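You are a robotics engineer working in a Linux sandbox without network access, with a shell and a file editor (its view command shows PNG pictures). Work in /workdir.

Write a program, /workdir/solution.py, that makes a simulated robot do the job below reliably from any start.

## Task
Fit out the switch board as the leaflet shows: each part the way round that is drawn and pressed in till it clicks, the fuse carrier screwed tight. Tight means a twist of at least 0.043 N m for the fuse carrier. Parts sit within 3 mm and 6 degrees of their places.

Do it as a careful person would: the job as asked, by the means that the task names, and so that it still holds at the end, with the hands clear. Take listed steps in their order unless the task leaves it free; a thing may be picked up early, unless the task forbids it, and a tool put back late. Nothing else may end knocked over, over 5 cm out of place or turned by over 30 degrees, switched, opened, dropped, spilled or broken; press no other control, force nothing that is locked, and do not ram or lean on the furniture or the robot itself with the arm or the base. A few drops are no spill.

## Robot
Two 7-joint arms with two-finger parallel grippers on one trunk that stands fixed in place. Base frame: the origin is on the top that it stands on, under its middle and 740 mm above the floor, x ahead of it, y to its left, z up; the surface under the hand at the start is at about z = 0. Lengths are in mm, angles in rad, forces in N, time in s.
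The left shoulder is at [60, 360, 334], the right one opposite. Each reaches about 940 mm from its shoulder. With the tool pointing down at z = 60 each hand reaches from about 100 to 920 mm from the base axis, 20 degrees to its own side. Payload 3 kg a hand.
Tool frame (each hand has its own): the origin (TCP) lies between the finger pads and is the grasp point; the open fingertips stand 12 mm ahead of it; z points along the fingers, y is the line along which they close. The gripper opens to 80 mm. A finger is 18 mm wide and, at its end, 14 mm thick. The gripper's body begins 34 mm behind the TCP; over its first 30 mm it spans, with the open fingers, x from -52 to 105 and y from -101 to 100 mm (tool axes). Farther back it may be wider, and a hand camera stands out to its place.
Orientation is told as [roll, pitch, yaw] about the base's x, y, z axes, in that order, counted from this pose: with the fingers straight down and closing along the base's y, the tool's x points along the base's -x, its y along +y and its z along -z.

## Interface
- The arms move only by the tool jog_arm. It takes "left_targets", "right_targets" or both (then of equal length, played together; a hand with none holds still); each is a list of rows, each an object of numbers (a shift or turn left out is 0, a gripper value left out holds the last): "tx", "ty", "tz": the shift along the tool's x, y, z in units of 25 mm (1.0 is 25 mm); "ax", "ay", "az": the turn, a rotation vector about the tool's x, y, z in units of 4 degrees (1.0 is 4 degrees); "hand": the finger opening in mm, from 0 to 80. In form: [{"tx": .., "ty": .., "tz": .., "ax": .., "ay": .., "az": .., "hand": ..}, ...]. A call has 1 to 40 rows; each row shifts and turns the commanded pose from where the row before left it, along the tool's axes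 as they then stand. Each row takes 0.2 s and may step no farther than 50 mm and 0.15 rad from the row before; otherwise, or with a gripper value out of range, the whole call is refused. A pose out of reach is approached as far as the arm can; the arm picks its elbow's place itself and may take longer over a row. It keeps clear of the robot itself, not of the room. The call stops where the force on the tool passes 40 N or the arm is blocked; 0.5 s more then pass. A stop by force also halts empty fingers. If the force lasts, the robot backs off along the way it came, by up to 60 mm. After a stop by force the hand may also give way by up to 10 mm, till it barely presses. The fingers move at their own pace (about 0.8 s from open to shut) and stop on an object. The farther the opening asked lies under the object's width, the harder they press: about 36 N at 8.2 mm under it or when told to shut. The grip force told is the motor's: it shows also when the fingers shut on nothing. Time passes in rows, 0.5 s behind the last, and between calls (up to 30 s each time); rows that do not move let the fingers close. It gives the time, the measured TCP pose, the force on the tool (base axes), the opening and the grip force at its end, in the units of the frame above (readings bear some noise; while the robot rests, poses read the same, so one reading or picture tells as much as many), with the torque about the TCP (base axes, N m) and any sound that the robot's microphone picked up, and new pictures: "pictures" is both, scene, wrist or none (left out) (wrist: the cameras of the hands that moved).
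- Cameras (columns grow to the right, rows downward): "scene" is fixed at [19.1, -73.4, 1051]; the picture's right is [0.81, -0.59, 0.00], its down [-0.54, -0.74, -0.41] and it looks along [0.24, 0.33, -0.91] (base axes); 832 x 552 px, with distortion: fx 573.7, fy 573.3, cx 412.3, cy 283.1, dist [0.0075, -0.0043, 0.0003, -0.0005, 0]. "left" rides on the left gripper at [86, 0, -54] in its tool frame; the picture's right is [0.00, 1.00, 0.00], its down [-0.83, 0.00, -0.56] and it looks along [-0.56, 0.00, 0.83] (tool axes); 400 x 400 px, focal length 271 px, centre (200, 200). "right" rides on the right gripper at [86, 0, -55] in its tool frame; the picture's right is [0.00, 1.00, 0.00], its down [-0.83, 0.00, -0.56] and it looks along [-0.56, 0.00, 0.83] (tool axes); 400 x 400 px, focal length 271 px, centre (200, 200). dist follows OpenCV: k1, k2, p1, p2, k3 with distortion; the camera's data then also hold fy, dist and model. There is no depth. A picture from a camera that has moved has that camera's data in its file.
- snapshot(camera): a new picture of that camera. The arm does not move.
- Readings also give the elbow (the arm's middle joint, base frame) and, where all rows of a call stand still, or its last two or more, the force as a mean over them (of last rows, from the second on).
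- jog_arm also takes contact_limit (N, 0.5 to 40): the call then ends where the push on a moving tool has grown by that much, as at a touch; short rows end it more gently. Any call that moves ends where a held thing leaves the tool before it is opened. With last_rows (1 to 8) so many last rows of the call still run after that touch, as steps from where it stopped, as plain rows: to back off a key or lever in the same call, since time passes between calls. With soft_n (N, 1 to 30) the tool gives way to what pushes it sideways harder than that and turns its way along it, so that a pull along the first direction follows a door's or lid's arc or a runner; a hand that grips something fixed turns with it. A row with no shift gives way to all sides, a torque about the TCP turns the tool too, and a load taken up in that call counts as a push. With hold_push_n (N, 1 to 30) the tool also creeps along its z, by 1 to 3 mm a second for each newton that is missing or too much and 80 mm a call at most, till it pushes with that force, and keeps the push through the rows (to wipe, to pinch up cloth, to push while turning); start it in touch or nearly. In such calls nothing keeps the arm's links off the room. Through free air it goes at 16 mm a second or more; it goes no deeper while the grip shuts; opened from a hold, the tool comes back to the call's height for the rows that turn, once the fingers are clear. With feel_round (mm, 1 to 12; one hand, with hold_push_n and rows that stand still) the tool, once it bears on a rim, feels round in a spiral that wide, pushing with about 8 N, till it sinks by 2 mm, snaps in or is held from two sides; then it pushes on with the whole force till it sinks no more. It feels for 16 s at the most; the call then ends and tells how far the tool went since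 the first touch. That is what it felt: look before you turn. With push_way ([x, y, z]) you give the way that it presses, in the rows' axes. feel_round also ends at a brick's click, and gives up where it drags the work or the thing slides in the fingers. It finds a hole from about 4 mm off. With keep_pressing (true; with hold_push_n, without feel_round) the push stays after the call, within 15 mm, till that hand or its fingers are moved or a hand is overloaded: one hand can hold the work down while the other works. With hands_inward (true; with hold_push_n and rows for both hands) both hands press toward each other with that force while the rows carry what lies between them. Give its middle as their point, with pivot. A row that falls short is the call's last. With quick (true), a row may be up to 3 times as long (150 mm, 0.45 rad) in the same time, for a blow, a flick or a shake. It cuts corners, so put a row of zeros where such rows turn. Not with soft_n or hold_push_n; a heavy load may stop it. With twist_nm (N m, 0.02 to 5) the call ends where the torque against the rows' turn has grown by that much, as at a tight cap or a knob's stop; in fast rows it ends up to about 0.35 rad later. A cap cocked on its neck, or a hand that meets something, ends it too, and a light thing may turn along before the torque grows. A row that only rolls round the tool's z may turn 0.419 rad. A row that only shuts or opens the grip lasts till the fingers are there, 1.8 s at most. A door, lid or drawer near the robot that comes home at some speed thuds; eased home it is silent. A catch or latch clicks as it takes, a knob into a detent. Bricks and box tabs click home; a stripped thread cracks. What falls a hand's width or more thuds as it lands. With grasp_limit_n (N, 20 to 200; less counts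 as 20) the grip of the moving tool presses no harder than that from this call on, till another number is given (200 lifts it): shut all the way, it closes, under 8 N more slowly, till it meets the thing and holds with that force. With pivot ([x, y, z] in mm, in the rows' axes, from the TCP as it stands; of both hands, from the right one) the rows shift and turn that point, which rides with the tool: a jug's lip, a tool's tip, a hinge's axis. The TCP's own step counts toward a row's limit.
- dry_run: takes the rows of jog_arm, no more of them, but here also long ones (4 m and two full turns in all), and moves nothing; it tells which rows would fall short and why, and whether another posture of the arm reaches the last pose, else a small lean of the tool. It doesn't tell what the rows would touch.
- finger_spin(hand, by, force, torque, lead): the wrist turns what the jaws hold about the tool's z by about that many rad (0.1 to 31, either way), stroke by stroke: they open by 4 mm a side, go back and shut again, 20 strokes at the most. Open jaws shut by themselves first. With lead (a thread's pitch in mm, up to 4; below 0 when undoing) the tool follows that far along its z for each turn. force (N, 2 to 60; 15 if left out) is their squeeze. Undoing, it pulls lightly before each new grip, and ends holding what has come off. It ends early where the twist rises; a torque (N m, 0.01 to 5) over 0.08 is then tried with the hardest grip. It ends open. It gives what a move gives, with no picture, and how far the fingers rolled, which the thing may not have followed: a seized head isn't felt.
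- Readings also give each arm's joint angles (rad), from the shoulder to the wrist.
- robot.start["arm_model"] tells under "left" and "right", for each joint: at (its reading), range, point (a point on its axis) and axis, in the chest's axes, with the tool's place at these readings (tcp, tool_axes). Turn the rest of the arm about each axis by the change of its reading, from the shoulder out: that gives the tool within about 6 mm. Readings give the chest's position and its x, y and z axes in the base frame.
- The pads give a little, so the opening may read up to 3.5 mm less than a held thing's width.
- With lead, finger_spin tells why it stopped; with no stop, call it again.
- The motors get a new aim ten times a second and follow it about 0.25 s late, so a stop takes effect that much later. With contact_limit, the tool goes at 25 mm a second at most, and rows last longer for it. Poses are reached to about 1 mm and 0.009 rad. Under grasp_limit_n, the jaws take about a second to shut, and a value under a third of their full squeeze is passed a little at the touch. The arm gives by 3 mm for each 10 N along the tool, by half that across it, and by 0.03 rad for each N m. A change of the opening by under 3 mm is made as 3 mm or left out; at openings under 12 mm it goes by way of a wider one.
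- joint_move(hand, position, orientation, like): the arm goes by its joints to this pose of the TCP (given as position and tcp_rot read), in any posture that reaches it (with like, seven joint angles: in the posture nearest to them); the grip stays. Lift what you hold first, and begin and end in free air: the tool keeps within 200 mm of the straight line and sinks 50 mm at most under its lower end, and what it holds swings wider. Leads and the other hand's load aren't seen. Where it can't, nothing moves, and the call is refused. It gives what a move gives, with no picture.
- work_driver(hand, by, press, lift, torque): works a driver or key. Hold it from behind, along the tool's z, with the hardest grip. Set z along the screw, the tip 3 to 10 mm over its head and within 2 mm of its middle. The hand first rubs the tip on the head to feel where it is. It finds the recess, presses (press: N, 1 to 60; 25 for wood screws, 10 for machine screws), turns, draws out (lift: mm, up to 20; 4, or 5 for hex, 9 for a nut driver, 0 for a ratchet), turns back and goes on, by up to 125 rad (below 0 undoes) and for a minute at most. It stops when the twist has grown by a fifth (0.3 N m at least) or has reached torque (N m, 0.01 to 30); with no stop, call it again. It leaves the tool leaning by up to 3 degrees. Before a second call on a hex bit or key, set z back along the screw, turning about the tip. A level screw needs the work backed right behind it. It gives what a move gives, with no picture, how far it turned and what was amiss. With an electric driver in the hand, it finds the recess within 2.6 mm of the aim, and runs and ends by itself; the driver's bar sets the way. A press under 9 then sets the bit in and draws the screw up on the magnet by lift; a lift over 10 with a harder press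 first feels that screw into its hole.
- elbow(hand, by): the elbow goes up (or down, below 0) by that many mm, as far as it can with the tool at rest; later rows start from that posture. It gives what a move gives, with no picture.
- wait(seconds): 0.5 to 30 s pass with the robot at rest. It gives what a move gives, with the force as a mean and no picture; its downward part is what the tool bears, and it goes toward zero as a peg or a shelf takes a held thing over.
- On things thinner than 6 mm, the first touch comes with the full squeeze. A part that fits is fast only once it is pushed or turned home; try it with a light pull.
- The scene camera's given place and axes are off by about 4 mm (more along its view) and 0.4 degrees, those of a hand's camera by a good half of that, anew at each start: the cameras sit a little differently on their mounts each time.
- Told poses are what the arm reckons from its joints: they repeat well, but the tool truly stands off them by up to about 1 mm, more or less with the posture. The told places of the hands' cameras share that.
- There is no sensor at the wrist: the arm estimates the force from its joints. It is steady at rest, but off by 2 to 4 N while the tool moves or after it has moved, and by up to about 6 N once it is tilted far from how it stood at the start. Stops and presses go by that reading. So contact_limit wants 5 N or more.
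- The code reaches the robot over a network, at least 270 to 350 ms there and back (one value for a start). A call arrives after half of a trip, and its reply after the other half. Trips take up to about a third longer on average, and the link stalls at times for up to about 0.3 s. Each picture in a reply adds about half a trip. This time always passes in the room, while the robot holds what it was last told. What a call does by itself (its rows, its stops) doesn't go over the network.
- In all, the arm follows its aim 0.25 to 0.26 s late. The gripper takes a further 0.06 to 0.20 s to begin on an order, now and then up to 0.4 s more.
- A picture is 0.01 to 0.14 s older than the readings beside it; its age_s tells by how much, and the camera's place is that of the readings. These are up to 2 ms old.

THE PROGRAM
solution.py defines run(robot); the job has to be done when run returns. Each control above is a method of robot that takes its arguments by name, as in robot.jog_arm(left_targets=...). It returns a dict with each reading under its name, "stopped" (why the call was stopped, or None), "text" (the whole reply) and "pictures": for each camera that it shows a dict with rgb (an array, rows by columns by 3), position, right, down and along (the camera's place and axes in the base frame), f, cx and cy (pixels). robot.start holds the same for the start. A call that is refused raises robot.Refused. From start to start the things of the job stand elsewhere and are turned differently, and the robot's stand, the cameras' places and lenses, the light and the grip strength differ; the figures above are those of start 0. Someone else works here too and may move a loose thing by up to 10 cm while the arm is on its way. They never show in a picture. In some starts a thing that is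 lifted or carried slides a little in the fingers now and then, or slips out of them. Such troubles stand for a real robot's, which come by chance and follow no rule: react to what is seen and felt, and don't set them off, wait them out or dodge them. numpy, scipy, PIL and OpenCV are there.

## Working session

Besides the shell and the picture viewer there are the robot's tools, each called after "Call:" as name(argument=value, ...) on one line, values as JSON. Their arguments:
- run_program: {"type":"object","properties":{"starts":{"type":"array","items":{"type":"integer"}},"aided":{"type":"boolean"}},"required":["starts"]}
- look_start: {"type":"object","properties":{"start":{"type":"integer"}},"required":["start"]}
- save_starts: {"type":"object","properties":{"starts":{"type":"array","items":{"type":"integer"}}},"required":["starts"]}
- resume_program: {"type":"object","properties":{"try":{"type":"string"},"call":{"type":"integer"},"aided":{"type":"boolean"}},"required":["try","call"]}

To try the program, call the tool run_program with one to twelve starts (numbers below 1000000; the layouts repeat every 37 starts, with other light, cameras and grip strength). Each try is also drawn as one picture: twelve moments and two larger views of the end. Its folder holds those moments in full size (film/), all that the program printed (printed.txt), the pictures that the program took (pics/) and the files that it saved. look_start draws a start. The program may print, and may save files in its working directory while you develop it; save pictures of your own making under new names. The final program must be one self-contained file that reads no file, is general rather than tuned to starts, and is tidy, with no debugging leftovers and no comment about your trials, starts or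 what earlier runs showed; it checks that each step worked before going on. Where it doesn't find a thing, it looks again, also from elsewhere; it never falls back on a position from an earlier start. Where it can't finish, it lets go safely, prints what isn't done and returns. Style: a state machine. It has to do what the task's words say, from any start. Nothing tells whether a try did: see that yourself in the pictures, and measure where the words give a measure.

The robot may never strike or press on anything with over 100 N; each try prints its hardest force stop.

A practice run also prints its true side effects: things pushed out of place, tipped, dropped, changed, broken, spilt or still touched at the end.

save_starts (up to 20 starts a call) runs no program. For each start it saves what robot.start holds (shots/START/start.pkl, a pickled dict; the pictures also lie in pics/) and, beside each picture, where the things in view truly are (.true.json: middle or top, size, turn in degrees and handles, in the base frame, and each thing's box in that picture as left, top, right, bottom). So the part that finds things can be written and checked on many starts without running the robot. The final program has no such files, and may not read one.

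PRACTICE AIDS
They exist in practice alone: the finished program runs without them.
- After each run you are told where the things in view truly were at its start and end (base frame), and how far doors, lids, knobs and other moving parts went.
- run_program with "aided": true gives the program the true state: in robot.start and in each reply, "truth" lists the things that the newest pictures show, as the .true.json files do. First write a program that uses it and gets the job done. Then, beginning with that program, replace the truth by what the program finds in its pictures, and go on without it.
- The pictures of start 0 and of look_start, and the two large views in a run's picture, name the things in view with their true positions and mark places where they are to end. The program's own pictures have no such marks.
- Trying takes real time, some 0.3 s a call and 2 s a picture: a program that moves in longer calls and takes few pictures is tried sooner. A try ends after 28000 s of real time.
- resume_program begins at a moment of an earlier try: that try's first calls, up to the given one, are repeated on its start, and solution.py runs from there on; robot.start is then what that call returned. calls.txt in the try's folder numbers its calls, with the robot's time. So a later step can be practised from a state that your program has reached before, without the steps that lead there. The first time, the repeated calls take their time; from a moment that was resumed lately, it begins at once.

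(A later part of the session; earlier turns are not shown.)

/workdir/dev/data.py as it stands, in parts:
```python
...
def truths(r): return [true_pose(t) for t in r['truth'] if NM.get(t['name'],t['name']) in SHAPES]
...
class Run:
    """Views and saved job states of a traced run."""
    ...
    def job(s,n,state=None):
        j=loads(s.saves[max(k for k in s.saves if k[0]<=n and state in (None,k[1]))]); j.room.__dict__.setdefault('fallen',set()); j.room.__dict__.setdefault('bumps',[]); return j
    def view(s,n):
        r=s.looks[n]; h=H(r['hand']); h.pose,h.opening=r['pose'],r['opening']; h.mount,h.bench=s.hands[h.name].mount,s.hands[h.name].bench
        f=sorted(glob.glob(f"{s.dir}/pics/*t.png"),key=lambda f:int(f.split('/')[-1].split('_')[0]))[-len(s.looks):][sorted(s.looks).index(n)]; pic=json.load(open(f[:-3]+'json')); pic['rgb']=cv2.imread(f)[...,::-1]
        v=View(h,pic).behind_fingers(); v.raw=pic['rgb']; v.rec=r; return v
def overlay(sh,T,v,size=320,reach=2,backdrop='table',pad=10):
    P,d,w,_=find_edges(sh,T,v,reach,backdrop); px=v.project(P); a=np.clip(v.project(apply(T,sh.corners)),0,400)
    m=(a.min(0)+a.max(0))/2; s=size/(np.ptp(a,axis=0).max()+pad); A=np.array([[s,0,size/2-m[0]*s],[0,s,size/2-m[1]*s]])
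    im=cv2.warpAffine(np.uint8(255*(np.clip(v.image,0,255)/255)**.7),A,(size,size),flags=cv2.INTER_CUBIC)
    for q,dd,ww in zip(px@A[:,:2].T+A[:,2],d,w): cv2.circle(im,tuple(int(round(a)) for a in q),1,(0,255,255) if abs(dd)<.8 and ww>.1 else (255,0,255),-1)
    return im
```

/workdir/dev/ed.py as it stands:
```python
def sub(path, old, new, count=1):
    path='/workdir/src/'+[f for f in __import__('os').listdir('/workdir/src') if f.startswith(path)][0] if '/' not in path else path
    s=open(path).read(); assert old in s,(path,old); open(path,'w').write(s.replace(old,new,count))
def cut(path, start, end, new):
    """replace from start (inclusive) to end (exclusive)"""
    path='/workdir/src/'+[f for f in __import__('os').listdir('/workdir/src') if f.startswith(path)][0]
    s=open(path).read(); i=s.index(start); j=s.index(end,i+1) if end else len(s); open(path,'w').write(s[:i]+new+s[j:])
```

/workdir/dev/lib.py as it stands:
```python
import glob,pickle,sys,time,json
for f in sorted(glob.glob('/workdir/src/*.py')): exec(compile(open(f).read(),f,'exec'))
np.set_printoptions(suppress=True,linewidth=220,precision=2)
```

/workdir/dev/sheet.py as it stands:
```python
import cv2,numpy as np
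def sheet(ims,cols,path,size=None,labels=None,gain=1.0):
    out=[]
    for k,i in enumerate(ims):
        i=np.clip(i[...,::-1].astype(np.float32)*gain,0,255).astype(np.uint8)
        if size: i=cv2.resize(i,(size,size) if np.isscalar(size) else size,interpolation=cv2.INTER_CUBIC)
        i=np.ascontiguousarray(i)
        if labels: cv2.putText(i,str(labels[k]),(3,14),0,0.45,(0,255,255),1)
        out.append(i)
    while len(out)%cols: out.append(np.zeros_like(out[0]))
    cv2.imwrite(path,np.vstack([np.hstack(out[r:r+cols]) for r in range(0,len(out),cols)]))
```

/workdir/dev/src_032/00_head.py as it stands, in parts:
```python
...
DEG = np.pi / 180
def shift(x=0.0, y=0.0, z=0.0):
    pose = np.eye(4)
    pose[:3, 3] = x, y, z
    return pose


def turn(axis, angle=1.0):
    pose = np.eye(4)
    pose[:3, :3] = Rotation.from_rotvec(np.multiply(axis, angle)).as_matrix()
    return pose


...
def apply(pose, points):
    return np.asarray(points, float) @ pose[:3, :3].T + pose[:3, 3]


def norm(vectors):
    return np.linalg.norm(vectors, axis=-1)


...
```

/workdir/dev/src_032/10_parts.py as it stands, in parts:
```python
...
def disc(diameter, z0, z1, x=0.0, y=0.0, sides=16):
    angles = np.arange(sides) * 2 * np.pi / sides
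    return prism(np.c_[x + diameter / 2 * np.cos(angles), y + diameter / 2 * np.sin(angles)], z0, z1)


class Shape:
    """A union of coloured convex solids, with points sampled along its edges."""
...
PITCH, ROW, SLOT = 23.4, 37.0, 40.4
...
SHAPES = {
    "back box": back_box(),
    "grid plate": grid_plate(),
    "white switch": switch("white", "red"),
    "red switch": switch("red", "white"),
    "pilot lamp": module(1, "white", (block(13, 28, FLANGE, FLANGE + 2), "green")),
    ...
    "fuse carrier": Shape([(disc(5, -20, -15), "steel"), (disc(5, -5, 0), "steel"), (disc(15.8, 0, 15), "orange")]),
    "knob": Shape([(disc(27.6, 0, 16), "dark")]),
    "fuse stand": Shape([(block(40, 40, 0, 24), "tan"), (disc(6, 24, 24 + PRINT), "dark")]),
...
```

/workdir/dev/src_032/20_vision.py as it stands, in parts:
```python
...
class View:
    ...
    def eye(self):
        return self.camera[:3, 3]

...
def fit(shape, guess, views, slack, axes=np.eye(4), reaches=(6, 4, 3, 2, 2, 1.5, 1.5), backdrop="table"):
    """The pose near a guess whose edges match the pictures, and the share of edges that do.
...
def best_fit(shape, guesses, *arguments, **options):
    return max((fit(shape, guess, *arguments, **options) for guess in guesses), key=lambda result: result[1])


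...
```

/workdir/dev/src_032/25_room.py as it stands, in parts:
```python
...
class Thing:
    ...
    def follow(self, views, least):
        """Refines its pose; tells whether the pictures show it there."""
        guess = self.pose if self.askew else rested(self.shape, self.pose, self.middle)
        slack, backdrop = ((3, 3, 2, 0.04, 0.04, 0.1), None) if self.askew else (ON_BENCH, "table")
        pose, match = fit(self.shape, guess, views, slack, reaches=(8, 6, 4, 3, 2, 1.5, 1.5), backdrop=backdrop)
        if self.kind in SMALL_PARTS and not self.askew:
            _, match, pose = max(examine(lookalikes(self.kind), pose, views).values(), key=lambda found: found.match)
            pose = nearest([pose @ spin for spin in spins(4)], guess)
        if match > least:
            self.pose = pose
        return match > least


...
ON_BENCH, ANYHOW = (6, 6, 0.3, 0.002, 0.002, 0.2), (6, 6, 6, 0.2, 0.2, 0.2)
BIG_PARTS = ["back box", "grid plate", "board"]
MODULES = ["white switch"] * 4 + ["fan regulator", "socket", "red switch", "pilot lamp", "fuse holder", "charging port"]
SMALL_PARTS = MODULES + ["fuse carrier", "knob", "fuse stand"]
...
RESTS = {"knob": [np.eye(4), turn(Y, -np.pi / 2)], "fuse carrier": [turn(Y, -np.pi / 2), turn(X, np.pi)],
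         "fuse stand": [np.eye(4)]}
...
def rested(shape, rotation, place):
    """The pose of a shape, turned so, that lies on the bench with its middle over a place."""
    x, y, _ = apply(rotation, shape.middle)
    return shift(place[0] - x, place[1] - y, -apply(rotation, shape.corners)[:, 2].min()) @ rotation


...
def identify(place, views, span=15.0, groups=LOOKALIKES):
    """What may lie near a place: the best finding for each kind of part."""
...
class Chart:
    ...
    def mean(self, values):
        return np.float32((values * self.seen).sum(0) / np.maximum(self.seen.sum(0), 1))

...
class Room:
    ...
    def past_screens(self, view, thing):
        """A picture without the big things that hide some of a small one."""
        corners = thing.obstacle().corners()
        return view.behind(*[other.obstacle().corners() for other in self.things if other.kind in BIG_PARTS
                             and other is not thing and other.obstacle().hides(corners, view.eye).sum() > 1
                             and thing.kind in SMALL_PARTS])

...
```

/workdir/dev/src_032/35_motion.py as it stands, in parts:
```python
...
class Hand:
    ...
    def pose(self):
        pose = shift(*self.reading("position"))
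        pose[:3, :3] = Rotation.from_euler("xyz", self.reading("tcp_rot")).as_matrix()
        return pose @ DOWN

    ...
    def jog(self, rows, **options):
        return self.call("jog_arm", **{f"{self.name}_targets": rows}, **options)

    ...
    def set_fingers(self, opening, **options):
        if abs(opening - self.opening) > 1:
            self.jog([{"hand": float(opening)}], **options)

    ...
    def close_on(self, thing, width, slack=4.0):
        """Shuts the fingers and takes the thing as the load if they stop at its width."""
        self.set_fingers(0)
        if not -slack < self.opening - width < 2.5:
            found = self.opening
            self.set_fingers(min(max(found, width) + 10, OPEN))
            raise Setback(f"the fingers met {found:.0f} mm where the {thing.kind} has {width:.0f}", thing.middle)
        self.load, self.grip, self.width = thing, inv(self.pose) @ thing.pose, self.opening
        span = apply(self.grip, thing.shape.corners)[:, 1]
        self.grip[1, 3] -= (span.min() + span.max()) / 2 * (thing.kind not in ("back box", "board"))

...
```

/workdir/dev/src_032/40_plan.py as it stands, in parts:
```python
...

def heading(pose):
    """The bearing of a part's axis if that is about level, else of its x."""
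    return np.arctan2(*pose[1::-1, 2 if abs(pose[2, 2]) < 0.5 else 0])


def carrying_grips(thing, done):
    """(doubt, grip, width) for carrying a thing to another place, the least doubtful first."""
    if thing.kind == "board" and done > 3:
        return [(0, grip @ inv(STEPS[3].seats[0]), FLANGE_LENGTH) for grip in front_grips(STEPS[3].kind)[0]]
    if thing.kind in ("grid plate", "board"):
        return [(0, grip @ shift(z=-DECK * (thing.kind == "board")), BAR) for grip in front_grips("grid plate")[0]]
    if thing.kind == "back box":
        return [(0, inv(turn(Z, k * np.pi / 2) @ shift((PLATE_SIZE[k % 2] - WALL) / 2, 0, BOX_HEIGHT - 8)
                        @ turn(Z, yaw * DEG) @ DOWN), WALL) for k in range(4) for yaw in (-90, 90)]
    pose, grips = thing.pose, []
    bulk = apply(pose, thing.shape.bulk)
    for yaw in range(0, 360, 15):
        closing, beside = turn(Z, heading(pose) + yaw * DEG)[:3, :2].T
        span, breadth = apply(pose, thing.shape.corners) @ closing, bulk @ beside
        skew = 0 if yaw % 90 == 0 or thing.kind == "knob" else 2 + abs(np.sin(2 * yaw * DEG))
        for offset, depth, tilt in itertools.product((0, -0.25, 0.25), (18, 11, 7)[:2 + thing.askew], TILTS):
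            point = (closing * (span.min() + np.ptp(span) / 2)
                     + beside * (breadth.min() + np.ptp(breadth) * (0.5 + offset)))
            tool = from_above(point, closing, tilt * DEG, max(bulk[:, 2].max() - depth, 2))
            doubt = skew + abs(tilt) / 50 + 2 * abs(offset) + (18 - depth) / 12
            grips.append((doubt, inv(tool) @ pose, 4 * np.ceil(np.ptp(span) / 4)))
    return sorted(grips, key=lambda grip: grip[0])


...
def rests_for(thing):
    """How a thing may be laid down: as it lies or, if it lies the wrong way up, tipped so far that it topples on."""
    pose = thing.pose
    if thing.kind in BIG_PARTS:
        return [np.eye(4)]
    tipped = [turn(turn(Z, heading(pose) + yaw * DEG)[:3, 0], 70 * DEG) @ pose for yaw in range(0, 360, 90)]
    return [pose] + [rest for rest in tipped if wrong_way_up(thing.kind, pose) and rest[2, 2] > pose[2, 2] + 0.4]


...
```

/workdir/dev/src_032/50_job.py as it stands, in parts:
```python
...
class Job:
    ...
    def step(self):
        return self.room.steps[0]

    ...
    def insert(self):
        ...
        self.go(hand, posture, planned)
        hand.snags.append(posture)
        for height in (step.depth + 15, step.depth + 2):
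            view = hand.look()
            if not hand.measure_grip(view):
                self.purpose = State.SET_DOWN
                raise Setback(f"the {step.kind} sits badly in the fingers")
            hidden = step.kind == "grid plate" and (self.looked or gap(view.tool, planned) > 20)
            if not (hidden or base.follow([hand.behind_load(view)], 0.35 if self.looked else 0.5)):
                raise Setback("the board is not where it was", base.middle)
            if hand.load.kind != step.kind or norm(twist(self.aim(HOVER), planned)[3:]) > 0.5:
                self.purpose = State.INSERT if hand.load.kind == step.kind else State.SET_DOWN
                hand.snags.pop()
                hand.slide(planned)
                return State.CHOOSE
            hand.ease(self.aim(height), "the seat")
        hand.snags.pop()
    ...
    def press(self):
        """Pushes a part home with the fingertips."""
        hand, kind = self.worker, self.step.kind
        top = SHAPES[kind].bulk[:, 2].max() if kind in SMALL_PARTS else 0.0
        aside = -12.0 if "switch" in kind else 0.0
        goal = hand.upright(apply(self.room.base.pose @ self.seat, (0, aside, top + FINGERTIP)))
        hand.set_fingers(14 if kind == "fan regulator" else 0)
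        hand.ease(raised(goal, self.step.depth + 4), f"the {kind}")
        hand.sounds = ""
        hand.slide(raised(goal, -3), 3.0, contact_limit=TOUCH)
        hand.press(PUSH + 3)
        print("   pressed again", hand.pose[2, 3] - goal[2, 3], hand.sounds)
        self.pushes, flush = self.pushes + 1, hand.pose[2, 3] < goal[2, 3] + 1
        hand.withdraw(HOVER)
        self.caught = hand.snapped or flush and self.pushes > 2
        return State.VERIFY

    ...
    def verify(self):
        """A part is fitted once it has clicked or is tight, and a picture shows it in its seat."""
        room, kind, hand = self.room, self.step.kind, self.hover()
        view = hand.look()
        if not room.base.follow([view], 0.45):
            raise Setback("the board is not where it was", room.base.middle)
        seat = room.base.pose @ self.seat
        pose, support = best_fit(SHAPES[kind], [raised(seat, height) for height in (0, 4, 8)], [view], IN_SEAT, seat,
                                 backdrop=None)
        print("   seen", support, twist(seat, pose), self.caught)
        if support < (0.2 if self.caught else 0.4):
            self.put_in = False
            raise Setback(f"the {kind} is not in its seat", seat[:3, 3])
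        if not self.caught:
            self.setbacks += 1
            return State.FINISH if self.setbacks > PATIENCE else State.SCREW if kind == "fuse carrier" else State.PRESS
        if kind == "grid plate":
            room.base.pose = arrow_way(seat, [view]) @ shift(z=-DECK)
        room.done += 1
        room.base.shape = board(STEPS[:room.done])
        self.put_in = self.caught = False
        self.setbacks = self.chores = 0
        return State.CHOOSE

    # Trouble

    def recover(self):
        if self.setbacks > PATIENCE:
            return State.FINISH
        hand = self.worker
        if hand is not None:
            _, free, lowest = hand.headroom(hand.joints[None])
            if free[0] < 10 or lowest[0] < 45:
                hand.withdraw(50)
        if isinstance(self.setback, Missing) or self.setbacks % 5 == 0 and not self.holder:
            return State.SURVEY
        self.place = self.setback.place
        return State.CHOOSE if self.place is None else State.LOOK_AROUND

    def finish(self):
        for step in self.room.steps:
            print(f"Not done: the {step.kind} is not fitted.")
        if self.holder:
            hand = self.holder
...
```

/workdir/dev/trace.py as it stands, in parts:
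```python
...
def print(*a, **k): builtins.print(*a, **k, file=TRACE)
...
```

```bash
cd /workdir && python3 dev/show.py 032_start93 0 140 -v | cut -c1-230 | head -90
```

```text
== 032_start93
#0 0s RISE grid plate
#2 3s SURVEY grid plate
 things back box 357,429; grid plate 422,645; fan regulator 360,253; socket 287,264; white switch 433,140; white switch 529,104; fuse holder 179,416; pilot lamp 367,112; fuse stand 262,684; 
 way 3.2 white switch [433. 141. 11.] right SET_DOWN tilt 0 w 48.0 cpu 17.1
#27 60s FETCH grid plate
 #33 follow white switch True [ 0.67 -0.9 0.67 0.66] [-0.29 0.31 0.22] 0.3 
 #35 follow white switch True [ 0.61 -0.7 0.6 0.62] [ 0.07 0.04 -0.25] 0.2 
#38 114s SET_DOWN grid plate
 #40 grip [0.99] [-1.05 -0.1 0.18] [-0.31 0.1 0.12]
 #42 jog_arm stopped in row 5 (right hand): the force on the tool changed by as much as was asked; the {} F [0.8, 0.8, -0.4] w 46.0
 way 3.1 white switch [529. 105. 11.] right SET_DOWN tilt 0 w 48.0 cpu 16.4
#44 126s FETCH grid plate
 #47 follow white switch True [ 0.69 -0.86 0.69 0.67] [-0.04 0.33 0.12] 0.3 
 #49 follow white switch True [ 0.71 -0.74 0.71 0.72] [ 0.37 -0.05 -0.26] 0.2 
#52 157s SET_DOWN grid plate
 #54 grip [0.99] [-1.18 -0.06 0.57] [-0.14 0.31 0.09]
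 #56 jog_arm stopped in row 4 (right hand): the force on the tool changed by as much as was asked; the {} F [-0.6, 0.9, -0.8] w 46.0
 way 4.7 pilot lamp [368. 112. 11.] right SET_DOWN tilt 0 w 48.0 cpu 18.8
#58 170s FETCH grid plate
 #61 follow pilot lamp True [ 0.74 -0.91 0.69 0.74] [-0.25 0.26 -0.09] 0.0 
 #63 follow pilot lamp True [ 0.69 -0.88 0.67 0.69] [ 0.4 0.04 -0.2 ] 0.4 
#66 201s SET_DOWN grid plate
 #68 grip [0.88] [-0.03 0.18 0.4 ] [-0.07 0.27 0.08]
 #70 jog_arm stopped in row 5 (right hand): the force on the tool changed by as much as was asked; the {} F [-0.2, 1.3, -0.3] w 46.0
 way 1.3 back box [358. 430. 25.] right SET_DOWN tilt 0 w 12.0 cpu 21.9
#72 214s FETCH grid plate
 #75 follow back box True [0.78] [-0.19 0.37 0.22] 0.1 
 #77 follow back box True [0.78] [ 0.64 -0.19 -0.02] 0.0 
#80 250s SET_DOWN grid plate
 way 0.2 grid plate [422. 646. 8.] left INSERT tilt 0 w 33.6 cpu 5.7
#86 272s FETCH grid plate
 #90 follow grid plate True [0.46] [-6.24 6.24 0.38] 0.1 
 way 0.1 grid plate [416. 652. 8.] left INSERT tilt 0 w 33.6 cpu 5.6
#91 287s FETCH grid plate
 #93 follow grid plate True [0.55] [-0.03 0.45 -0.02] 0.1 
 #95 follow grid plate True [0.51] [ 0.09 -0.01 -0.21] 0.0 
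#98 304s INSERT grid plate
 #101 grip [0.59] [-0.37 -0.21 -0.62] [ 0.02 0.11 -0.07]
 #101 follow back box False [0.47] [0. 0. 0.] 0.0 
INSERT: the board is not where it was
#101 310s RECOVER grid plate
#101 310s LOOK_AROUND grid plate
 things fan regulator 360,253; socket 287,264; fuse holder 179,416; fuse stand 262,684; white switch 212,529; red switch 158,253; charging port 196,68; white switch 486,482; knob 306,754; fu
#110 335s INSERT grid plate
 #114 grip [0.59] [ 0.28 0.21 -0.16] [-0.07 -0.23 0.04]
 #116 grip [0.6] [-0.37 -0.25 0.37] [ 0.05 0.02 -0.02]
 #118 jog_arm stopped in row 4 (left hand): the force on the tool changed by as much as was asked; the c {} F [-0.9, 1.3, -0.2] w 33.0
 entered [ 0.02 -0.27 6.22 -0. 0.01 -0. ]
 nudged [-0.29 -0.33 5.12 -0. -0. -0. ]
 #123 jog_arm None {'the left tool went since the first touch': [-0.6, -2.0, -2.3]} F [0.0, 6.7, 7.9] w 33.0
 felt [ 1.79 -1.37 1.83 0. -0.01 0.01]
 pressed [ 3.25 -2.01 1.82 -0. -0. 0.03]
#131 387s VERIFY grid plate
 #132 follow board False [0.2] [0. 0. 0.] 0.0 
VERIFY: the board is not where it was
#132 387s RECOVER grid plate
#132 387s LOOK_AROUND grid plate
```

```bash
cd /workdir && python3 dev/show.py 032_start93 132 330 -v | cut -c1-230 | head -90
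```

```text
== 032_start93
 #132 follow board False [0.2] [0. 0. 0.] 0.0 
VERIFY: the board is not where it was
#132 387s RECOVER grid plate
#132 387s LOOK_AROUND grid plate
 #141 follow board False [0.31] [0. 0. 0.] 0.0 
 things fan regulator 360,253; socket 287,264; fuse holder 179,416; fuse stand 262,684; white switch 212,529; red switch 158,253; charging port 196,68; white switch 486,482; knob 306,754; fu
#141 407s VERIFY grid plate
 #143 follow board True [0.86] [ 1.74 1.45 -0.14] 0.5 
 seen 0.9824868651488616 [ 0.02 0. 0.03 0. 0. -0. ] False
#143 414s PRESS grid plate
 #146 jog_arm stopped in row 5 (right hand): the force on the tool changed by as much as was asked; the {} F [1.7, 2.3, -0.7] w 0.0
 pressed again 0.8335320298649123
#157 434s VERIFY grid plate
 #158 follow board True [0.85] [ 0.46 1. -0.19] 0.2 
 seen 0.9540983606557377 [ 0.02 -0.01 0. 0. 0. 0. ] False
#158 434s PRESS grid plate
 #160 jog_arm stopped in row 6 (right hand): the force on the tool changed by as much as was asked; the {} F [-0.1, 1.0, -1.3] w 0.0
 pressed again 1.0353368427391842
#171 454s VERIFY grid plate
 #172 follow board True [0.86] [0.17 0.53 0.13] 0.1 
 seen 0.9688524590163935 [ 0.01 0.01 0.01 -0. 0. -0. ] False
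#172 454s PRESS grid plate
 #174 jog_arm stopped in row 5 (right hand): the force on the tool changed by as much as was asked; the {} F [0.2, -0.3, -0.1] w 0.0
 pressed again 1.0067291403534426
#185 473s VERIFY grid plate
 #186 follow board True [0.85] [0.8 0.28 0.05] 0.1 
 seen 0.9540983606557377 [ 0.03 0.01 0.01 -0. 0. 0. ] False
#186 473s PRESS grid plate
 #188 jog_arm stopped in row 5 (right hand): the force on the tool changed by as much as was asked; the {} F [-0.1, 0.1, 0.5] w 0.0
 pressed again 1.057851674800446
#199 492s VERIFY grid plate
 #200 follow board True [0.86] [ 0.84 1.4 -0.13] 0.0 
 seen 0.9787581699346405 [ 0. -0.01 0. 0. 0. 0. ] False
#200 492s PRESS grid plate
 #202 jog_arm stopped in row 6 (right hand): the force on the tool changed by as much as was asked; the {} F [1.4, 0.1, -0.6] w 0.0
 pressed again 1.0848246327153674
#213 512s VERIFY grid plate
 #214 follow board True [0.85] [0.92 0.86 0.33] 0.0 
 seen 0.946078431372549 [ 0.04 -0.01 0.02 0. 0. 0. ] False
#214 512s PRESS grid plate
 #216 jog_arm stopped in row 5 (right hand): the force on the tool changed by as much as was asked; the {} F [-0.8, 0.9, 0.2] w 0.0
 pressed again 0.6517041384099116
#227 531s VERIFY grid plate
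 #228 follow board True [0.85] [ 0.91 0.57 -0.31] 0.0 
 seen 0.9442622950819672 [ 0.01 0.02 -0.01 -0. 0. 0. ] True
 way 1.2 white switch [231. 170. 11.] right HAND_OVER tilt 0 w 40.0 cpu 3.8
#228 531s FETCH white switch
 #231 follow white switch True [ 0.78 -0.91 0.77 0.76] [-1.26 0.17 -0.14] 0.4 
 #233 follow white switch True [ 0.76 -0.71 0.76 0.76] [ 0.42 -0.13 -0.3 ] 0.1 
#236 554s HAND_OVER white switch
 #239 grip [0.77] [ 0.31 -0.02 -0.32] [-0.07 2.5 0.04]
 #252 grip [ 0.82 -0.36] [-0.88 0.08 0.46] [ 0.05 0.38 -0.01]
 fits [ 0.77 0.81 0.81 0.82 -0.36]
#252 584s INSERT white switch
 #256 grip [ 0.66 -0.73] [ 0.41 -0.08 0.31] [-0.02 0.3 0.01]
 #256 follow board True [0.77] [-0.13 -0.16 0.26] 0.1 
 #258 grip [ 0.64 -0.76] [ 0.26 -0.39 -0.87] [-0.02 0.45 -0. ]
 #258 follow board True [0.79] [ 0.41 -0.18 -0.12] 0.1 
 #261 jog_arm stopped in row 7 (left hand): the force on the tool changed by as much as was asked; the c {} F [-0.5, 0.2, 0.2] w 45.0
 entered [ 0.18 0.3 10.19 -0.01 0. -0. ]
 pressed [ 0.97 0.27 6.32 -0.01 -0.01 -0. ]
#271 617s VERIFY white switch
 #272 follow board True [0.74] [-0.73 -0.08 0.15] 0.2 
 seen 0.7164179104477612 [-0.52 -0.31 6.76 -0. -0. 0. ] False
#272 617s PRESS white switch
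 #275 jog_arm stopped in row 8 (left hand): the force on the tool changed by as much as was asked; the c {} F [1.1, 0.4, 1.9] w 0.0
 #282 jog_arm stopped in row 1 (left hand): the force on the tool passed its limit at 40 N (the readings {} F [-0.5, 0.0, 4.9] w 0.0
 #286 jog_arm stopped in row 1 (left hand): the force on the tool passed its limit at 43 N (the readings {} F [0.5, 0.1, 3.7] w 0.0
 pressed again 6.797277385832203
#293 646s VERIFY white switch
 #294 follow board True [0.77] [0.75 0.44 0.01] 0.5 
 seen 0.7178217821782178 [-0.69 -0.43 6.22 -0. -0.01 -0. ] False
#294 646s PRESS white switch
 #296 jog_arm stopped in row 9 (left hand): the force on the tool changed by as much as was asked; the c {} F [1.8, 0.9, 1.8] w 0.0
 #299 jog_arm stopped in row 1 (left hand): the force on the tool passed its limit at 40 N (the readings {} F [1.0, 0.1, 2.2] w 0.0
 #303 jog_arm stopped in row 1 (left hand): the force on the tool passed its limit at 45 N (the readings {} F [0.5, -0.9, 1.5] w 0.0
 pressed again 6.5536981983609195
#310 669s VERIFY white switch
 #311 follow board True [0.76] [-0.07 -0.43 0.06] 0.2 
 seen 0.7574257425742574 [-0.84 -0.47 6.37 -0. -0.01 -0. ] False
#311 669s PRESS white switch
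 #313 jog_arm stopped in row 9 (left hand): the force on the tool changed by as much as was asked; the c {} F [0.9, 0.9, 2.5] w 0.0
 #317 jog_arm stopped in row 1 (left hand): the force on the tool passed its limit at 40 N (the readings {} F [2.7, 0.1, 2.2] w 0.0
 pressed again 6.578931506946745
#324 689s VERIFY white switch
 #325 follow board True [0.75] [ 0.34 0.43 -0.11] 0.0 
 seen 0.7673267326732673 [-0.86 -0.45 6.33 -0. -0.01 0. ] False
#325 689s PRESS white switch
 #327 jog_arm stopped in row 9 (left hand): the force on the tool changed by as much as was asked; the c {} F [0.9, 0.3, 3.1] w 0.0
```

```bash
cd /workdir && grep -h "pressed again" runs/03[0-2]*/trace.txt runs/02[7-9]*/trace.txt | awk '{print $3,$4}' | sort | uniq -c | sort -k2 -n | head -40; echo; grep -H "passed its limit" runs/02[7-9]*/trace.txt runs/03[0-2]*/trace.txt | grep -v "w 0.0" | sed 's/stopped in row/r/; s/the force on the tool passed its limit//' | cut -c1-170 | head -30; cat dev/fol.py | head -50
```

```text
      1 0.4712120063768026 snap
      1 0.5781194018894098 snap
      1 0.6517041384099116 
      1 0.8142198711884987 snap
      1 0.8335320298649123 
      1 0.9245368317801592 snap
      1 1.0067291403534426 
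      1 1.0110121555488973 snap
      1 1.0353368427391842 
      1 1.0391748765452604 snap
      1 1.057851674800446 
      1 1.0848246327153674 
      1 1.3859162625231818 snap
      1 1.5076277947099186 snap
      1 1.6497117369441554 snap
      1 1.7505219310457534 snap
      1 1.9755099854979505 snap
      1 3.2563730710927246 snap
      1 6.26726394019758 
      1 6.324549794648931 
      1 6.374846223729534 
      1 6.380375456377422 
      1 6.3994442245156336 
      1 6.424287235964172 
      1 6.5536981983609195 
      1 6.578931506946745 
      1 6.637601972885179 
      1 6.638933338467197 
      1 6.691128294298082 
      1 6.797277385832203 
      1 6.938557465410128 
      1 13.576353240406078 

runs/027_start46/trace.txt:   #363 joint_move stopped (right hand):  at 82 N (the readings are fro {} F [-1.4, 0.4, 0.1] w 61.9
runs/027_start46/trace.txt:LOOK_AROUND: the right arm was stopped: stopped (right hand):  at 82 N (the readings are from after the stop); the commanded pose is now the me
runs/030_start55/trace.txt:   #311 jog_arm r 2 (left hand):  at 40 N (the readings {} F [0.0, -0.4, 0.5] w 54.2
runs/032_start53/trace.txt:   #243 jog_arm r 1 (right hand):  at 58 N (the reading {} F [-0.7, 1.7, 1.4] w 35.8
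runs/032_start53/trace.txt:   #290 jog_arm r 1 (right hand):  at 40 N (the reading {} F [-2.0, -0.1, 2.4] w 23.7
runs/032_start53/trace.txt:   #307 jog_arm r 1 (left hand):  at 49 N (the readings {} F [-0.3, -3.8, 3.0] w 33.9
runs/032_start53/trace.txt:   #389 jog_arm r 1 (right hand):  at 40 N (the reading {} F [-1.3, 0.7, 1.0] w 32.6
runs/032_start53/trace.txt:   #485 jog_arm r 1 (right hand):  at 40 N (the reading {} F [-1.7, 0.3, 2.2] w 29.0
runs/032_start53/trace.txt:   #527 jog_arm r 1 (left hand):  at 53 N (the readings {} F [0.3, -3.3, 3.3] w 38.4
runs/032_start53/trace.txt:   #577 jog_arm r 1 (right hand):  at 40 N (the reading {} F [-1.7, 0.9, 2.1] w 23.7
runs/032_start53/trace.txt:   #592 jog_arm r 1 (right hand):  at 40 N (the reading {} F [0.4, 1.7, 2.6] w 36.3
runs/032_start53/trace.txt:   #637 jog_arm r 1 (left hand):  at 40 N (the readings {} F [0.2, -1.7, 0.9] w 28.5
"""re-run follow on every FETCH look; list weak or wrong ones"""
exec(open('dev/data.py').read())
rows=[]
for a in sys.argv[1:]:
  for d in sorted(glob.glob(f'runs/{a}*')):
    R=Run(d.split('/')[-1]); prev=None
    for n in sorted(R.looks):
        if R.looks[n]['state']!='FETCH': continue
        j=R.job(n-1,'FETCH'); t=j.way.thing; second=prev is not None and prev[0]==max(k for k in R.saves if k[0]<n and k[1]=='FETCH')
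        if second: t.pose=prev[1]
        v=j.room.past_screens(R.view(n),t); lo,hi=0,1; p0=t.pose
        M=[]; ex=examine
        def examine(*a,**k):
            r=ex(*a,**k); M.append(max(f.match for f in r.values())); return r
        ok=t.follow([v],0.0); examine=ex
        m=M[0] if M else fit(t.shape,t.pose,[v],ON_BENCH,reaches=(1.5,))[1]
        T=[x for x in v.rec['truth'] if NM.get(x['name'],x['name']) in (lookalikes(t.kind) or (t.kind,))]
        e=min([norm((np.array(x['centre'])-t.middle)[:2]) for x in T],default=99)
        prev=(max(k for k in R.saves if k[0]<n and k[1]=='FETCH'),t.pose); rows.append((round(float(m),2),round(float(e),1),t.kind,d[-11:],n,int(second)))
good=[r for r in rows if r[1]<5]; print(len(good),'median err',np.median([r[1] for r in good]),'weakest',sorted(good)[:10]); print('worst err',sorted(good,key=lambda r:-r[1])[:5]); print('absent, strongest',sorted([r for r in rows if r[1]>=5],reverse=True)[:8])
```

```bash
cd /workdir && cat > dev/t40.py <<'E'
exec(open('dev/data.py').read())
cases=[]
for d in sorted(glob.glob('runs/03[12]*')):
    R=Run(d.split('/')[-1])
    for n in sorted(R.looks):
        if R.looks[n]['state']!='FETCH': continue
        j=R.job(n-1,'FETCH'); t=j.way.thing
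        if t.kind!='knob' or t.askew or t.pose[2,2]<0.9: continue
        v=R.view(n); T=[p for k,p in truths(v.rec) if k=='knob']
        if T: cases.append((d[-11:],n,j.room.past_screens(v,t),rested(SHAPES['knob'],np.eye(4),apply(T[0],8*Z))))
print(len(cases),[(c[0][-2:],c[1]) for c in cases])
for dia,h,sides in [(27.6,16,16),(27,16,16),(26.5,16,16),(26,16,16),(27,15,16),(27,15.5,24),(27,16,24),(27.6,15,16),(27,14,16)]:
    sh=Shape([(disc(dia,0,h,sides=sides),'dark')])
    r=[fit(sh,p,[v],ON_BENCH,reaches=(4,3,2,1.5,1.5))[1] for _,_,v,p in cases]
    print(dia,h,sides,'%.2f'%np.mean(r),np.array(r))
ims=[]
for c in cases[:12]:
    sh=SHAPES['knob']; p,_=fit(sh,c[3],[c[2]],ON_BENCH,reaches=(4,3,2,1.5,1.5)); ims.append(overlay(sh,p,c[2],300,1.5,pad=30))
while len(ims)%4: ims.append(np.zeros_like(ims[0]))
cv2.imwrite('/tmp/a.png',np.vstack([np.hstack(ims[i:i+4]) for i in range(0,len(ims),4)])[...,::-1])
E
python3 dev/t40.py
```

```text
16 [('58', 1304), ('58', 1308), ('58', 1310), ('50', 756), ('50', 758), ('50', 773), ('50', 775), ('52', 661), ('52', 663), ('52', 677), ('52', 679), ('92', 669), ('92', 671), ('96', 623), ('96', 626), ('96', 628)]
27.6 16 16 0.53 [0.58 0.68 0.39 0.66 0.72 0.57 0.49 0.48 0.25 0.52 0.24 0.63 0.41 0.7  0.68 0.51]
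27 16 16 0.64 [0.69 0.76 0.52 0.73 0.79 0.79 0.56 0.63 0.23 0.62 0.28 0.69 0.62 0.76 0.84 0.67]
26.5 16 16 0.58 [0.64 0.67 0.48 0.6  0.48 0.72 0.61 0.67 0.24 0.55 0.34 0.65 0.61 0.7  0.71 0.61]
26 16 16 0.51 [0.55 0.55 0.46 0.53 0.31 0.55 0.42 0.62 0.32 0.55 0.35 0.58 0.62 0.62 0.62 0.5 ]
27 15 16 0.68 [0.71 0.72 0.51 0.65 0.64 0.73 0.47 0.69 0.43 0.73 0.51 0.85 0.69 0.82 0.88 0.78]
27 15.5 24 0.71 [0.8  0.84 0.62 0.73 0.72 0.8  0.65 0.7  0.35 0.67 0.39 0.89 0.67 0.84 0.9  0.77]
27 16 24 0.62 [0.71 0.78 0.53 0.74 0.89 0.71 0.51 0.52 0.25 0.57 0.29 0.73 0.42 0.78 0.79 0.67]
27.6 15 16 0.71 [0.76 0.8  0.64 0.73 0.81 0.81 0.68 0.64 0.39 0.65 0.38 0.84 0.74 0.84 0.87 0.8 ]
27 14 16 0.54 [0.45 0.53 0.36 0.55 0.52 0.59 0.4  0.66 0.3  0.66 0.46 0.67 0.53 0.7  0.73 0.48]
```

View /tmp/a.png

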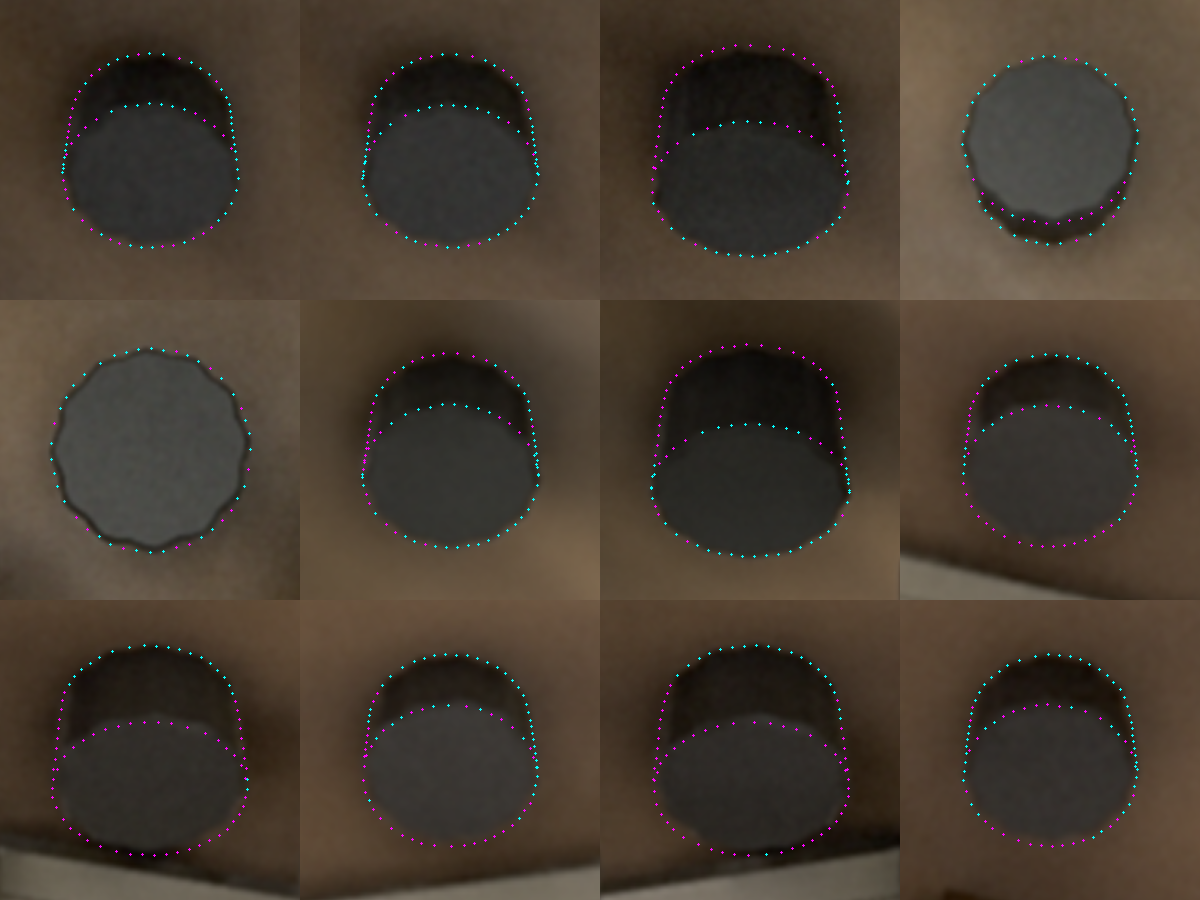

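```bash
cd /workdir && sed -i 's/^for dia,h,sides in .*/for dia,h,sides in [(27.2,15,24),(27,15,24),(27.4,15,24),(27.2,15.3,24),(27.2,14.7,24),(27.2,15,18)]:/' dev/t40.py && python3 dev/t40.py | tail -6; grep -n "END_FOR_END\|8 \* Z\|KNOB\|z=13" src/*.py | cut -c1-170
```

```text
27.2 15 24 0.74 [0.76 0.84 0.61 0.77 0.88 0.78 0.59 0.74 0.41 0.71 0.44 0.91 0.76 0.91 0.92 0.85]
27 15 24 0.72 [0.77 0.81 0.61 0.74 0.77 0.78 0.49 0.7  0.42 0.71 0.46 0.9  0.75 0.91 0.94 0.81]
27.4 15 24 0.73 [0.75 0.85 0.65 0.76 0.88 0.74 0.65 0.69 0.36 0.69 0.42 0.88 0.74 0.86 0.87 0.91]
27.2 15.3 24 0.73 [0.79 0.84 0.65 0.75 1.   0.79 0.65 0.71 0.37 0.67 0.37 0.85 0.71 0.88 0.94 0.79]
27.2 14.7 24 0.73 [0.79 0.84 0.62 0.75 0.77 0.82 0.45 0.7  0.43 0.7  0.48 0.94 0.74 0.91 0.92 0.87]
27.2 15 18 0.73 [0.75 0.84 0.63 0.78 0.73 0.75 0.55 0.7  0.41 0.69 0.45 0.9  0.78 0.92 0.93 0.87]
src/25_room.py:87:END_FOR_END = shift(z=15.5) @ turn(X, np.pi)
src/25_room.py:122:    for view, (side, underside) in itertools.product(views, ((1, pose), (-1, pose @ END_FOR_END))):
src/25_room.py:126:    return pose if vote >= 0 else rested(SHAPES["knob"], pose @ END_FOR_END, apply(pose, 8 * Z))
src/25_room.py:133:        shape, starts = SHAPES[kind], [pose] + [pose @ END_FOR_END] * (kind == "fuse carrier")
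src/40_plan.py:50:CAP, KNOB = 16.0, 27.0
src/40_plan.py:61:        return [inv(shift(z=13) @ turn(Z, yaw * DEG) @ DOWN) for yaw in range(0, 360, 30)], KNOB
```

```bash
cd /workdir && cat > /tmp/e.py <<'E'
exec(open('dev/ed.py').read())
sub('10','disc(27.6, 0, 16)','disc(27.2, 0, 15, sides=20)')
sub('25','shift(z=15.5) @ turn(X, np.pi)','shift(z=15) @ turn(X, np.pi)')
sub('25','''        pose, match = fit(self.shape, guess, views, slack, reaches=(8, 6, 4, 3, 2, 1.5, 1.5), backdrop=backdrop)
        if self.kind in SMALL_PARTS''','''        options = {"reaches": (8, 6, 4, 3, 2, 1.5, 1.5), "backdrop": backdrop}
        pose, match = fit(self.shape, guess, views, slack, **options)
        if self.kind in BIG_PARTS[1:] and match < 0.68:
            slots_off = [guess, *[pose @ shift(k * PITCH) for k in (-2, -1, 1, 2)]]
            pose, match = best_fit(self.shape, slots_off, views, slack, **options)
        if self.kind in SMALL_PARTS''')
cut('40','def heading(pose):','def carrying_grips','''def heading(thing):
    """The bearing of a module's most level axis, or of a round part's own."""
    axis = abs(thing.pose[2, :3]).argmin() if thing.kind in MODULES else 2
    return np.arctan2(thing.pose[1, axis], thing.pose[0, axis])


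def slant(thing, closing):
    """The angle by which fingers that close along a line meet a small part's faces askew."""
    cosines = np.minimum(abs(closing @ thing.pose[:3, :3]), 1)
    return np.arccos(cosines.max() if thing.kind in MODULES else max(cosines[2], min(norm(cosines[:2]), 1)))


''')
sub('40','turn(Z, heading(pose) + yaw * DEG)[:3, :2].T','turn(Z, heading(thing) + yaw * DEG)[:3, :2].T')
sub('40','''skew = 0 if yaw % 90 == 0 or thing.kind == "knob" else 2 + abs(np.sin(2 * yaw * DEG))''','''skew = np.interp(slant(thing, closing) / DEG, (7, 15, 45), (0, 2.5, 3))''')
sub('40','turn(Z, heading(pose) + yaw * DEG)[:3, 0]','turn(Z, heading(thing) + yaw * DEG)[:3, 0]')
sub('35','''        self.set_fingers(0)
        if not -slack < self.opening - width < 2.5:
            found = self.opening
''','''        if self.jog([{"hand": 0.0}])["stopped"] or not -slack < self.opening - width < 2.5:
            found = self.opening
            self.room.bumps.append(self.pose)
''')
sub('50','''hand.pose[2, 3] < goal[2, 3] + 1
''','''hand.pose[2, 3] < goal[2, 3] + 1 and self.room.base.pose[2, 3] < 2.5
''')
sub('50','''0.35 if self.looked else 0.5''','''0.33 if self.looked else 0.42''')
sub('50','''        if not room.base.follow([view], 0.45):
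            raise''','''        if not room.base.follow([view], 0.45):
            if kind == "grid plate" and not self.caught:
                self.take_back()
            raise''')
sub('50','''        if support < (0.2 if self.caught else 0.4):
            self.put_in = False
''','''        if support < (0.2 if self.caught else 0.4) or self.pushes > 2 and not self.caught:
            self.take_back()
''')
sub('50','''    # Trouble

''','''    # Trouble

    def take_back(self):
        """Counts the part that was put in as loose again, to be looked for and lifted off."""
        base = self.room.base
        self.put_in = self.caught = False
        if self.step.kind == "grid plate":
            base.kind, base.shape = "back box", SHAPES["back box"]
            base.pose = rested(base.shape, base.pose, base.middle)
        self.room.fallen.add(self.step.kind)

''')
E
python3 /tmp/e.py && cat > dev/t41.py <<'E'
exec(open('dev/data.py').read())
import time
R=Run('032_start93')
for n in (90,93):
    j=R.job(n-1,'FETCH'); t=j.way.thing; v=R.view(n); c=time.time(); p=t.pose
    print(n,t.follow([v],0.42),t.middle,p[:3,3],[x['centre'] for x in v.rec['truth'] if x['name']=='grid plate'],time.time()-c)
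R=Run('032_start92')
ns=[n for n in R.looks if 640<n<668]; print([(n,R.looks[n]['state']) for n in ns])
for n in ns:
    v=R.view(n); T=[p for k,p in truths(v.rec) if k=='knob']
    if T:
        r=identify(apply(T[0],8*Z)+(3,-2,0),[v]); print(n,{k:(round(f.score),round(f.match,2),f.pose[2,2].round(2)) for k,f in r.items()})
E
python3 dev/t41.py; python3 dev/show.py 032_start92 640 680 -v | cut -c1-200
```

```text
90 True [415.   675.83   8.31] [422.36 645.95  15.88] [[415.0, 676.0, 8.0]] 0.2388765811920166
93 True [414.94 675.9    8.35] [416.12 652.19  16.26] [[415.0, 676.0, 8.0]] 0.24105358123779297
[(641, 'INSERT'), (654, 'VERIFY'), (658, 'FETCH'), (660, 'FETCH'), (663, 'LOOK_AROUND'), (665, 'LOOK_AROUND'), (667, 'LOOK_AROUND')]
641 {}
654 {}
658 {'knob': (1106, np.float64(0.87), np.float64(1.0))}
660 {'knob': (536, np.float64(0.63), np.float64(1.0))}
663 {'knob': (688, np.float64(0.51), np.float64(0.0))}
665 {'knob': (1049, np.float64(0.84), np.float64(1.0))}
667 {'knob': (645, np.float64(0.5), np.float64(0.0))}
== 032_start92
 #641 grip [0.74] [ 0.24 0.04 -0.14] [ 0.06 0.24 -0. ]
 #641 follow board True [0.7] [-0.16 -0.38 -0.29] 0.1 
 #645 jog_arm stopped in row 8 (right hand): the force on the tool changed by as much as was asked; the {} F [3.6, 1.6, 1.4] w 14.8
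 entered [ 0.32 -0.76 0.22 -0. 0. 0. ]
#646 1319s SCREW fuse carrier
 #649 finger_spin None {'fingers rolled': 6.999, 'strokes': 4} F [2.4, 1.7, 0.9] w 25.0
 spun 6.999 False 87.7
 #650 finger_spin the twist at the wrist rose to the torque asked for {'fingers rolled': 4.765, 'strokes': 4} F [1.9, 1.1, 1.9] w 25.0
 spun 4.765 True 86.8
 #651 finger_spin the twist at the wrist rose to the torque asked for {'fingers rolled': 0.035, 'strokes': 2} F [3.0, 0.8, 2.2] w 25.0
 spun 0.035 True 86.7
#653 1398s VERIFY fuse carrier
 #654 follow board True [0.73] [-0.01 -0.68 0.2 ] 0.4 
 seen 0.6875 [ 0. 0.57 -1.24 -0. 0. -0. ] True
 way 2.7 knob [207. 673. 14.] left SET_DOWN tilt 16 w 28.0 cpu 2.9
#654 1398s FETCH knob
 #658 follow knob True [ 0.37 -0.56 0.37] [-1.48 3.45 -0.03] 6.7 
 #660 follow knob False [ 0.21 -0.17 0.22] [0. 0. 0.] 0.0 
FETCH: the knob is not where it was
#660 1417s RECOVER knob
#661 1419s LOOK_AROUND knob
 #667 follow knob False [ 0.23 -0.55 0.22] [0. 0. 0.] 0.0 
 things fuse stand 263,685; board 451,130; knob 201,673 clutter 21
 way 1.9 knob [202. 673. 8.] left INSERT tilt 0 w 27.0 cpu 1.1
#667 1427s FETCH knob
 #669 follow knob True [ 0.63 -0.87 0.61] [ 0.76 -0.76 0.24] 4.9 
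 #671 follow knob True [ 0.4 -0.88 0.4 ] [-0.31 -0.25 -0.05] 2.4 
#674 1444s INSERT knob
 #678 grip [0.66] [-1.57 -0.27 1.94] [0.03 0.98 0. ]
 #678 follow board True [0.67] [-0.28 -0.31 -0.04] 0.1 
 #680 grip [0.67] [-0.52 -0.01 0.3 ] [ 0.01 -0.82 -0. ]
 #680 follow board True [0.62] [-0.05 0.18 -0.08] 0.1 
```

```bash
cd /workdir && cat > dev/t42.py <<'E'
exec(open('dev/data.py').read())
R=Run('032_start92'); ims=[]
full=RESTS['knob']
for n in (663,665,667):
    v=R.view(n); T=[p for k,p in truths(v.rec) if k=='knob']
    for rest in full:
        RESTS['knob']=[rest]
        r=identify(apply(T[0],8*Z)+(3,-2,0),[v]); print(n,{k:(round(f.score),round(f.match,2),f.pose[2,2].round(2)) for k,f in r.items()})
        ims.append(overlay(SHAPES['knob'],r['knob'].pose,v,200,1.5,pad=30))
cv2.imwrite('/tmp/a.png',np.hstack(ims)[...,::-1])
E
python3 dev/t42.py
```

```text
663 {'knob': (1074, np.float64(0.85), np.float64(1.0))}
663 {'knob': (691, np.float64(0.53), np.float64(0.0))}
665 {'knob': (1046, np.float64(0.84), np.float64(1.0))}
665 {'knob': (673, np.float64(0.55), np.float64(0.0))}
667 {'knob': (981, np.float64(0.82), np.float64(1.0))}
667 {'knob': (655, np.float64(0.53), np.float64(0.0))}
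```

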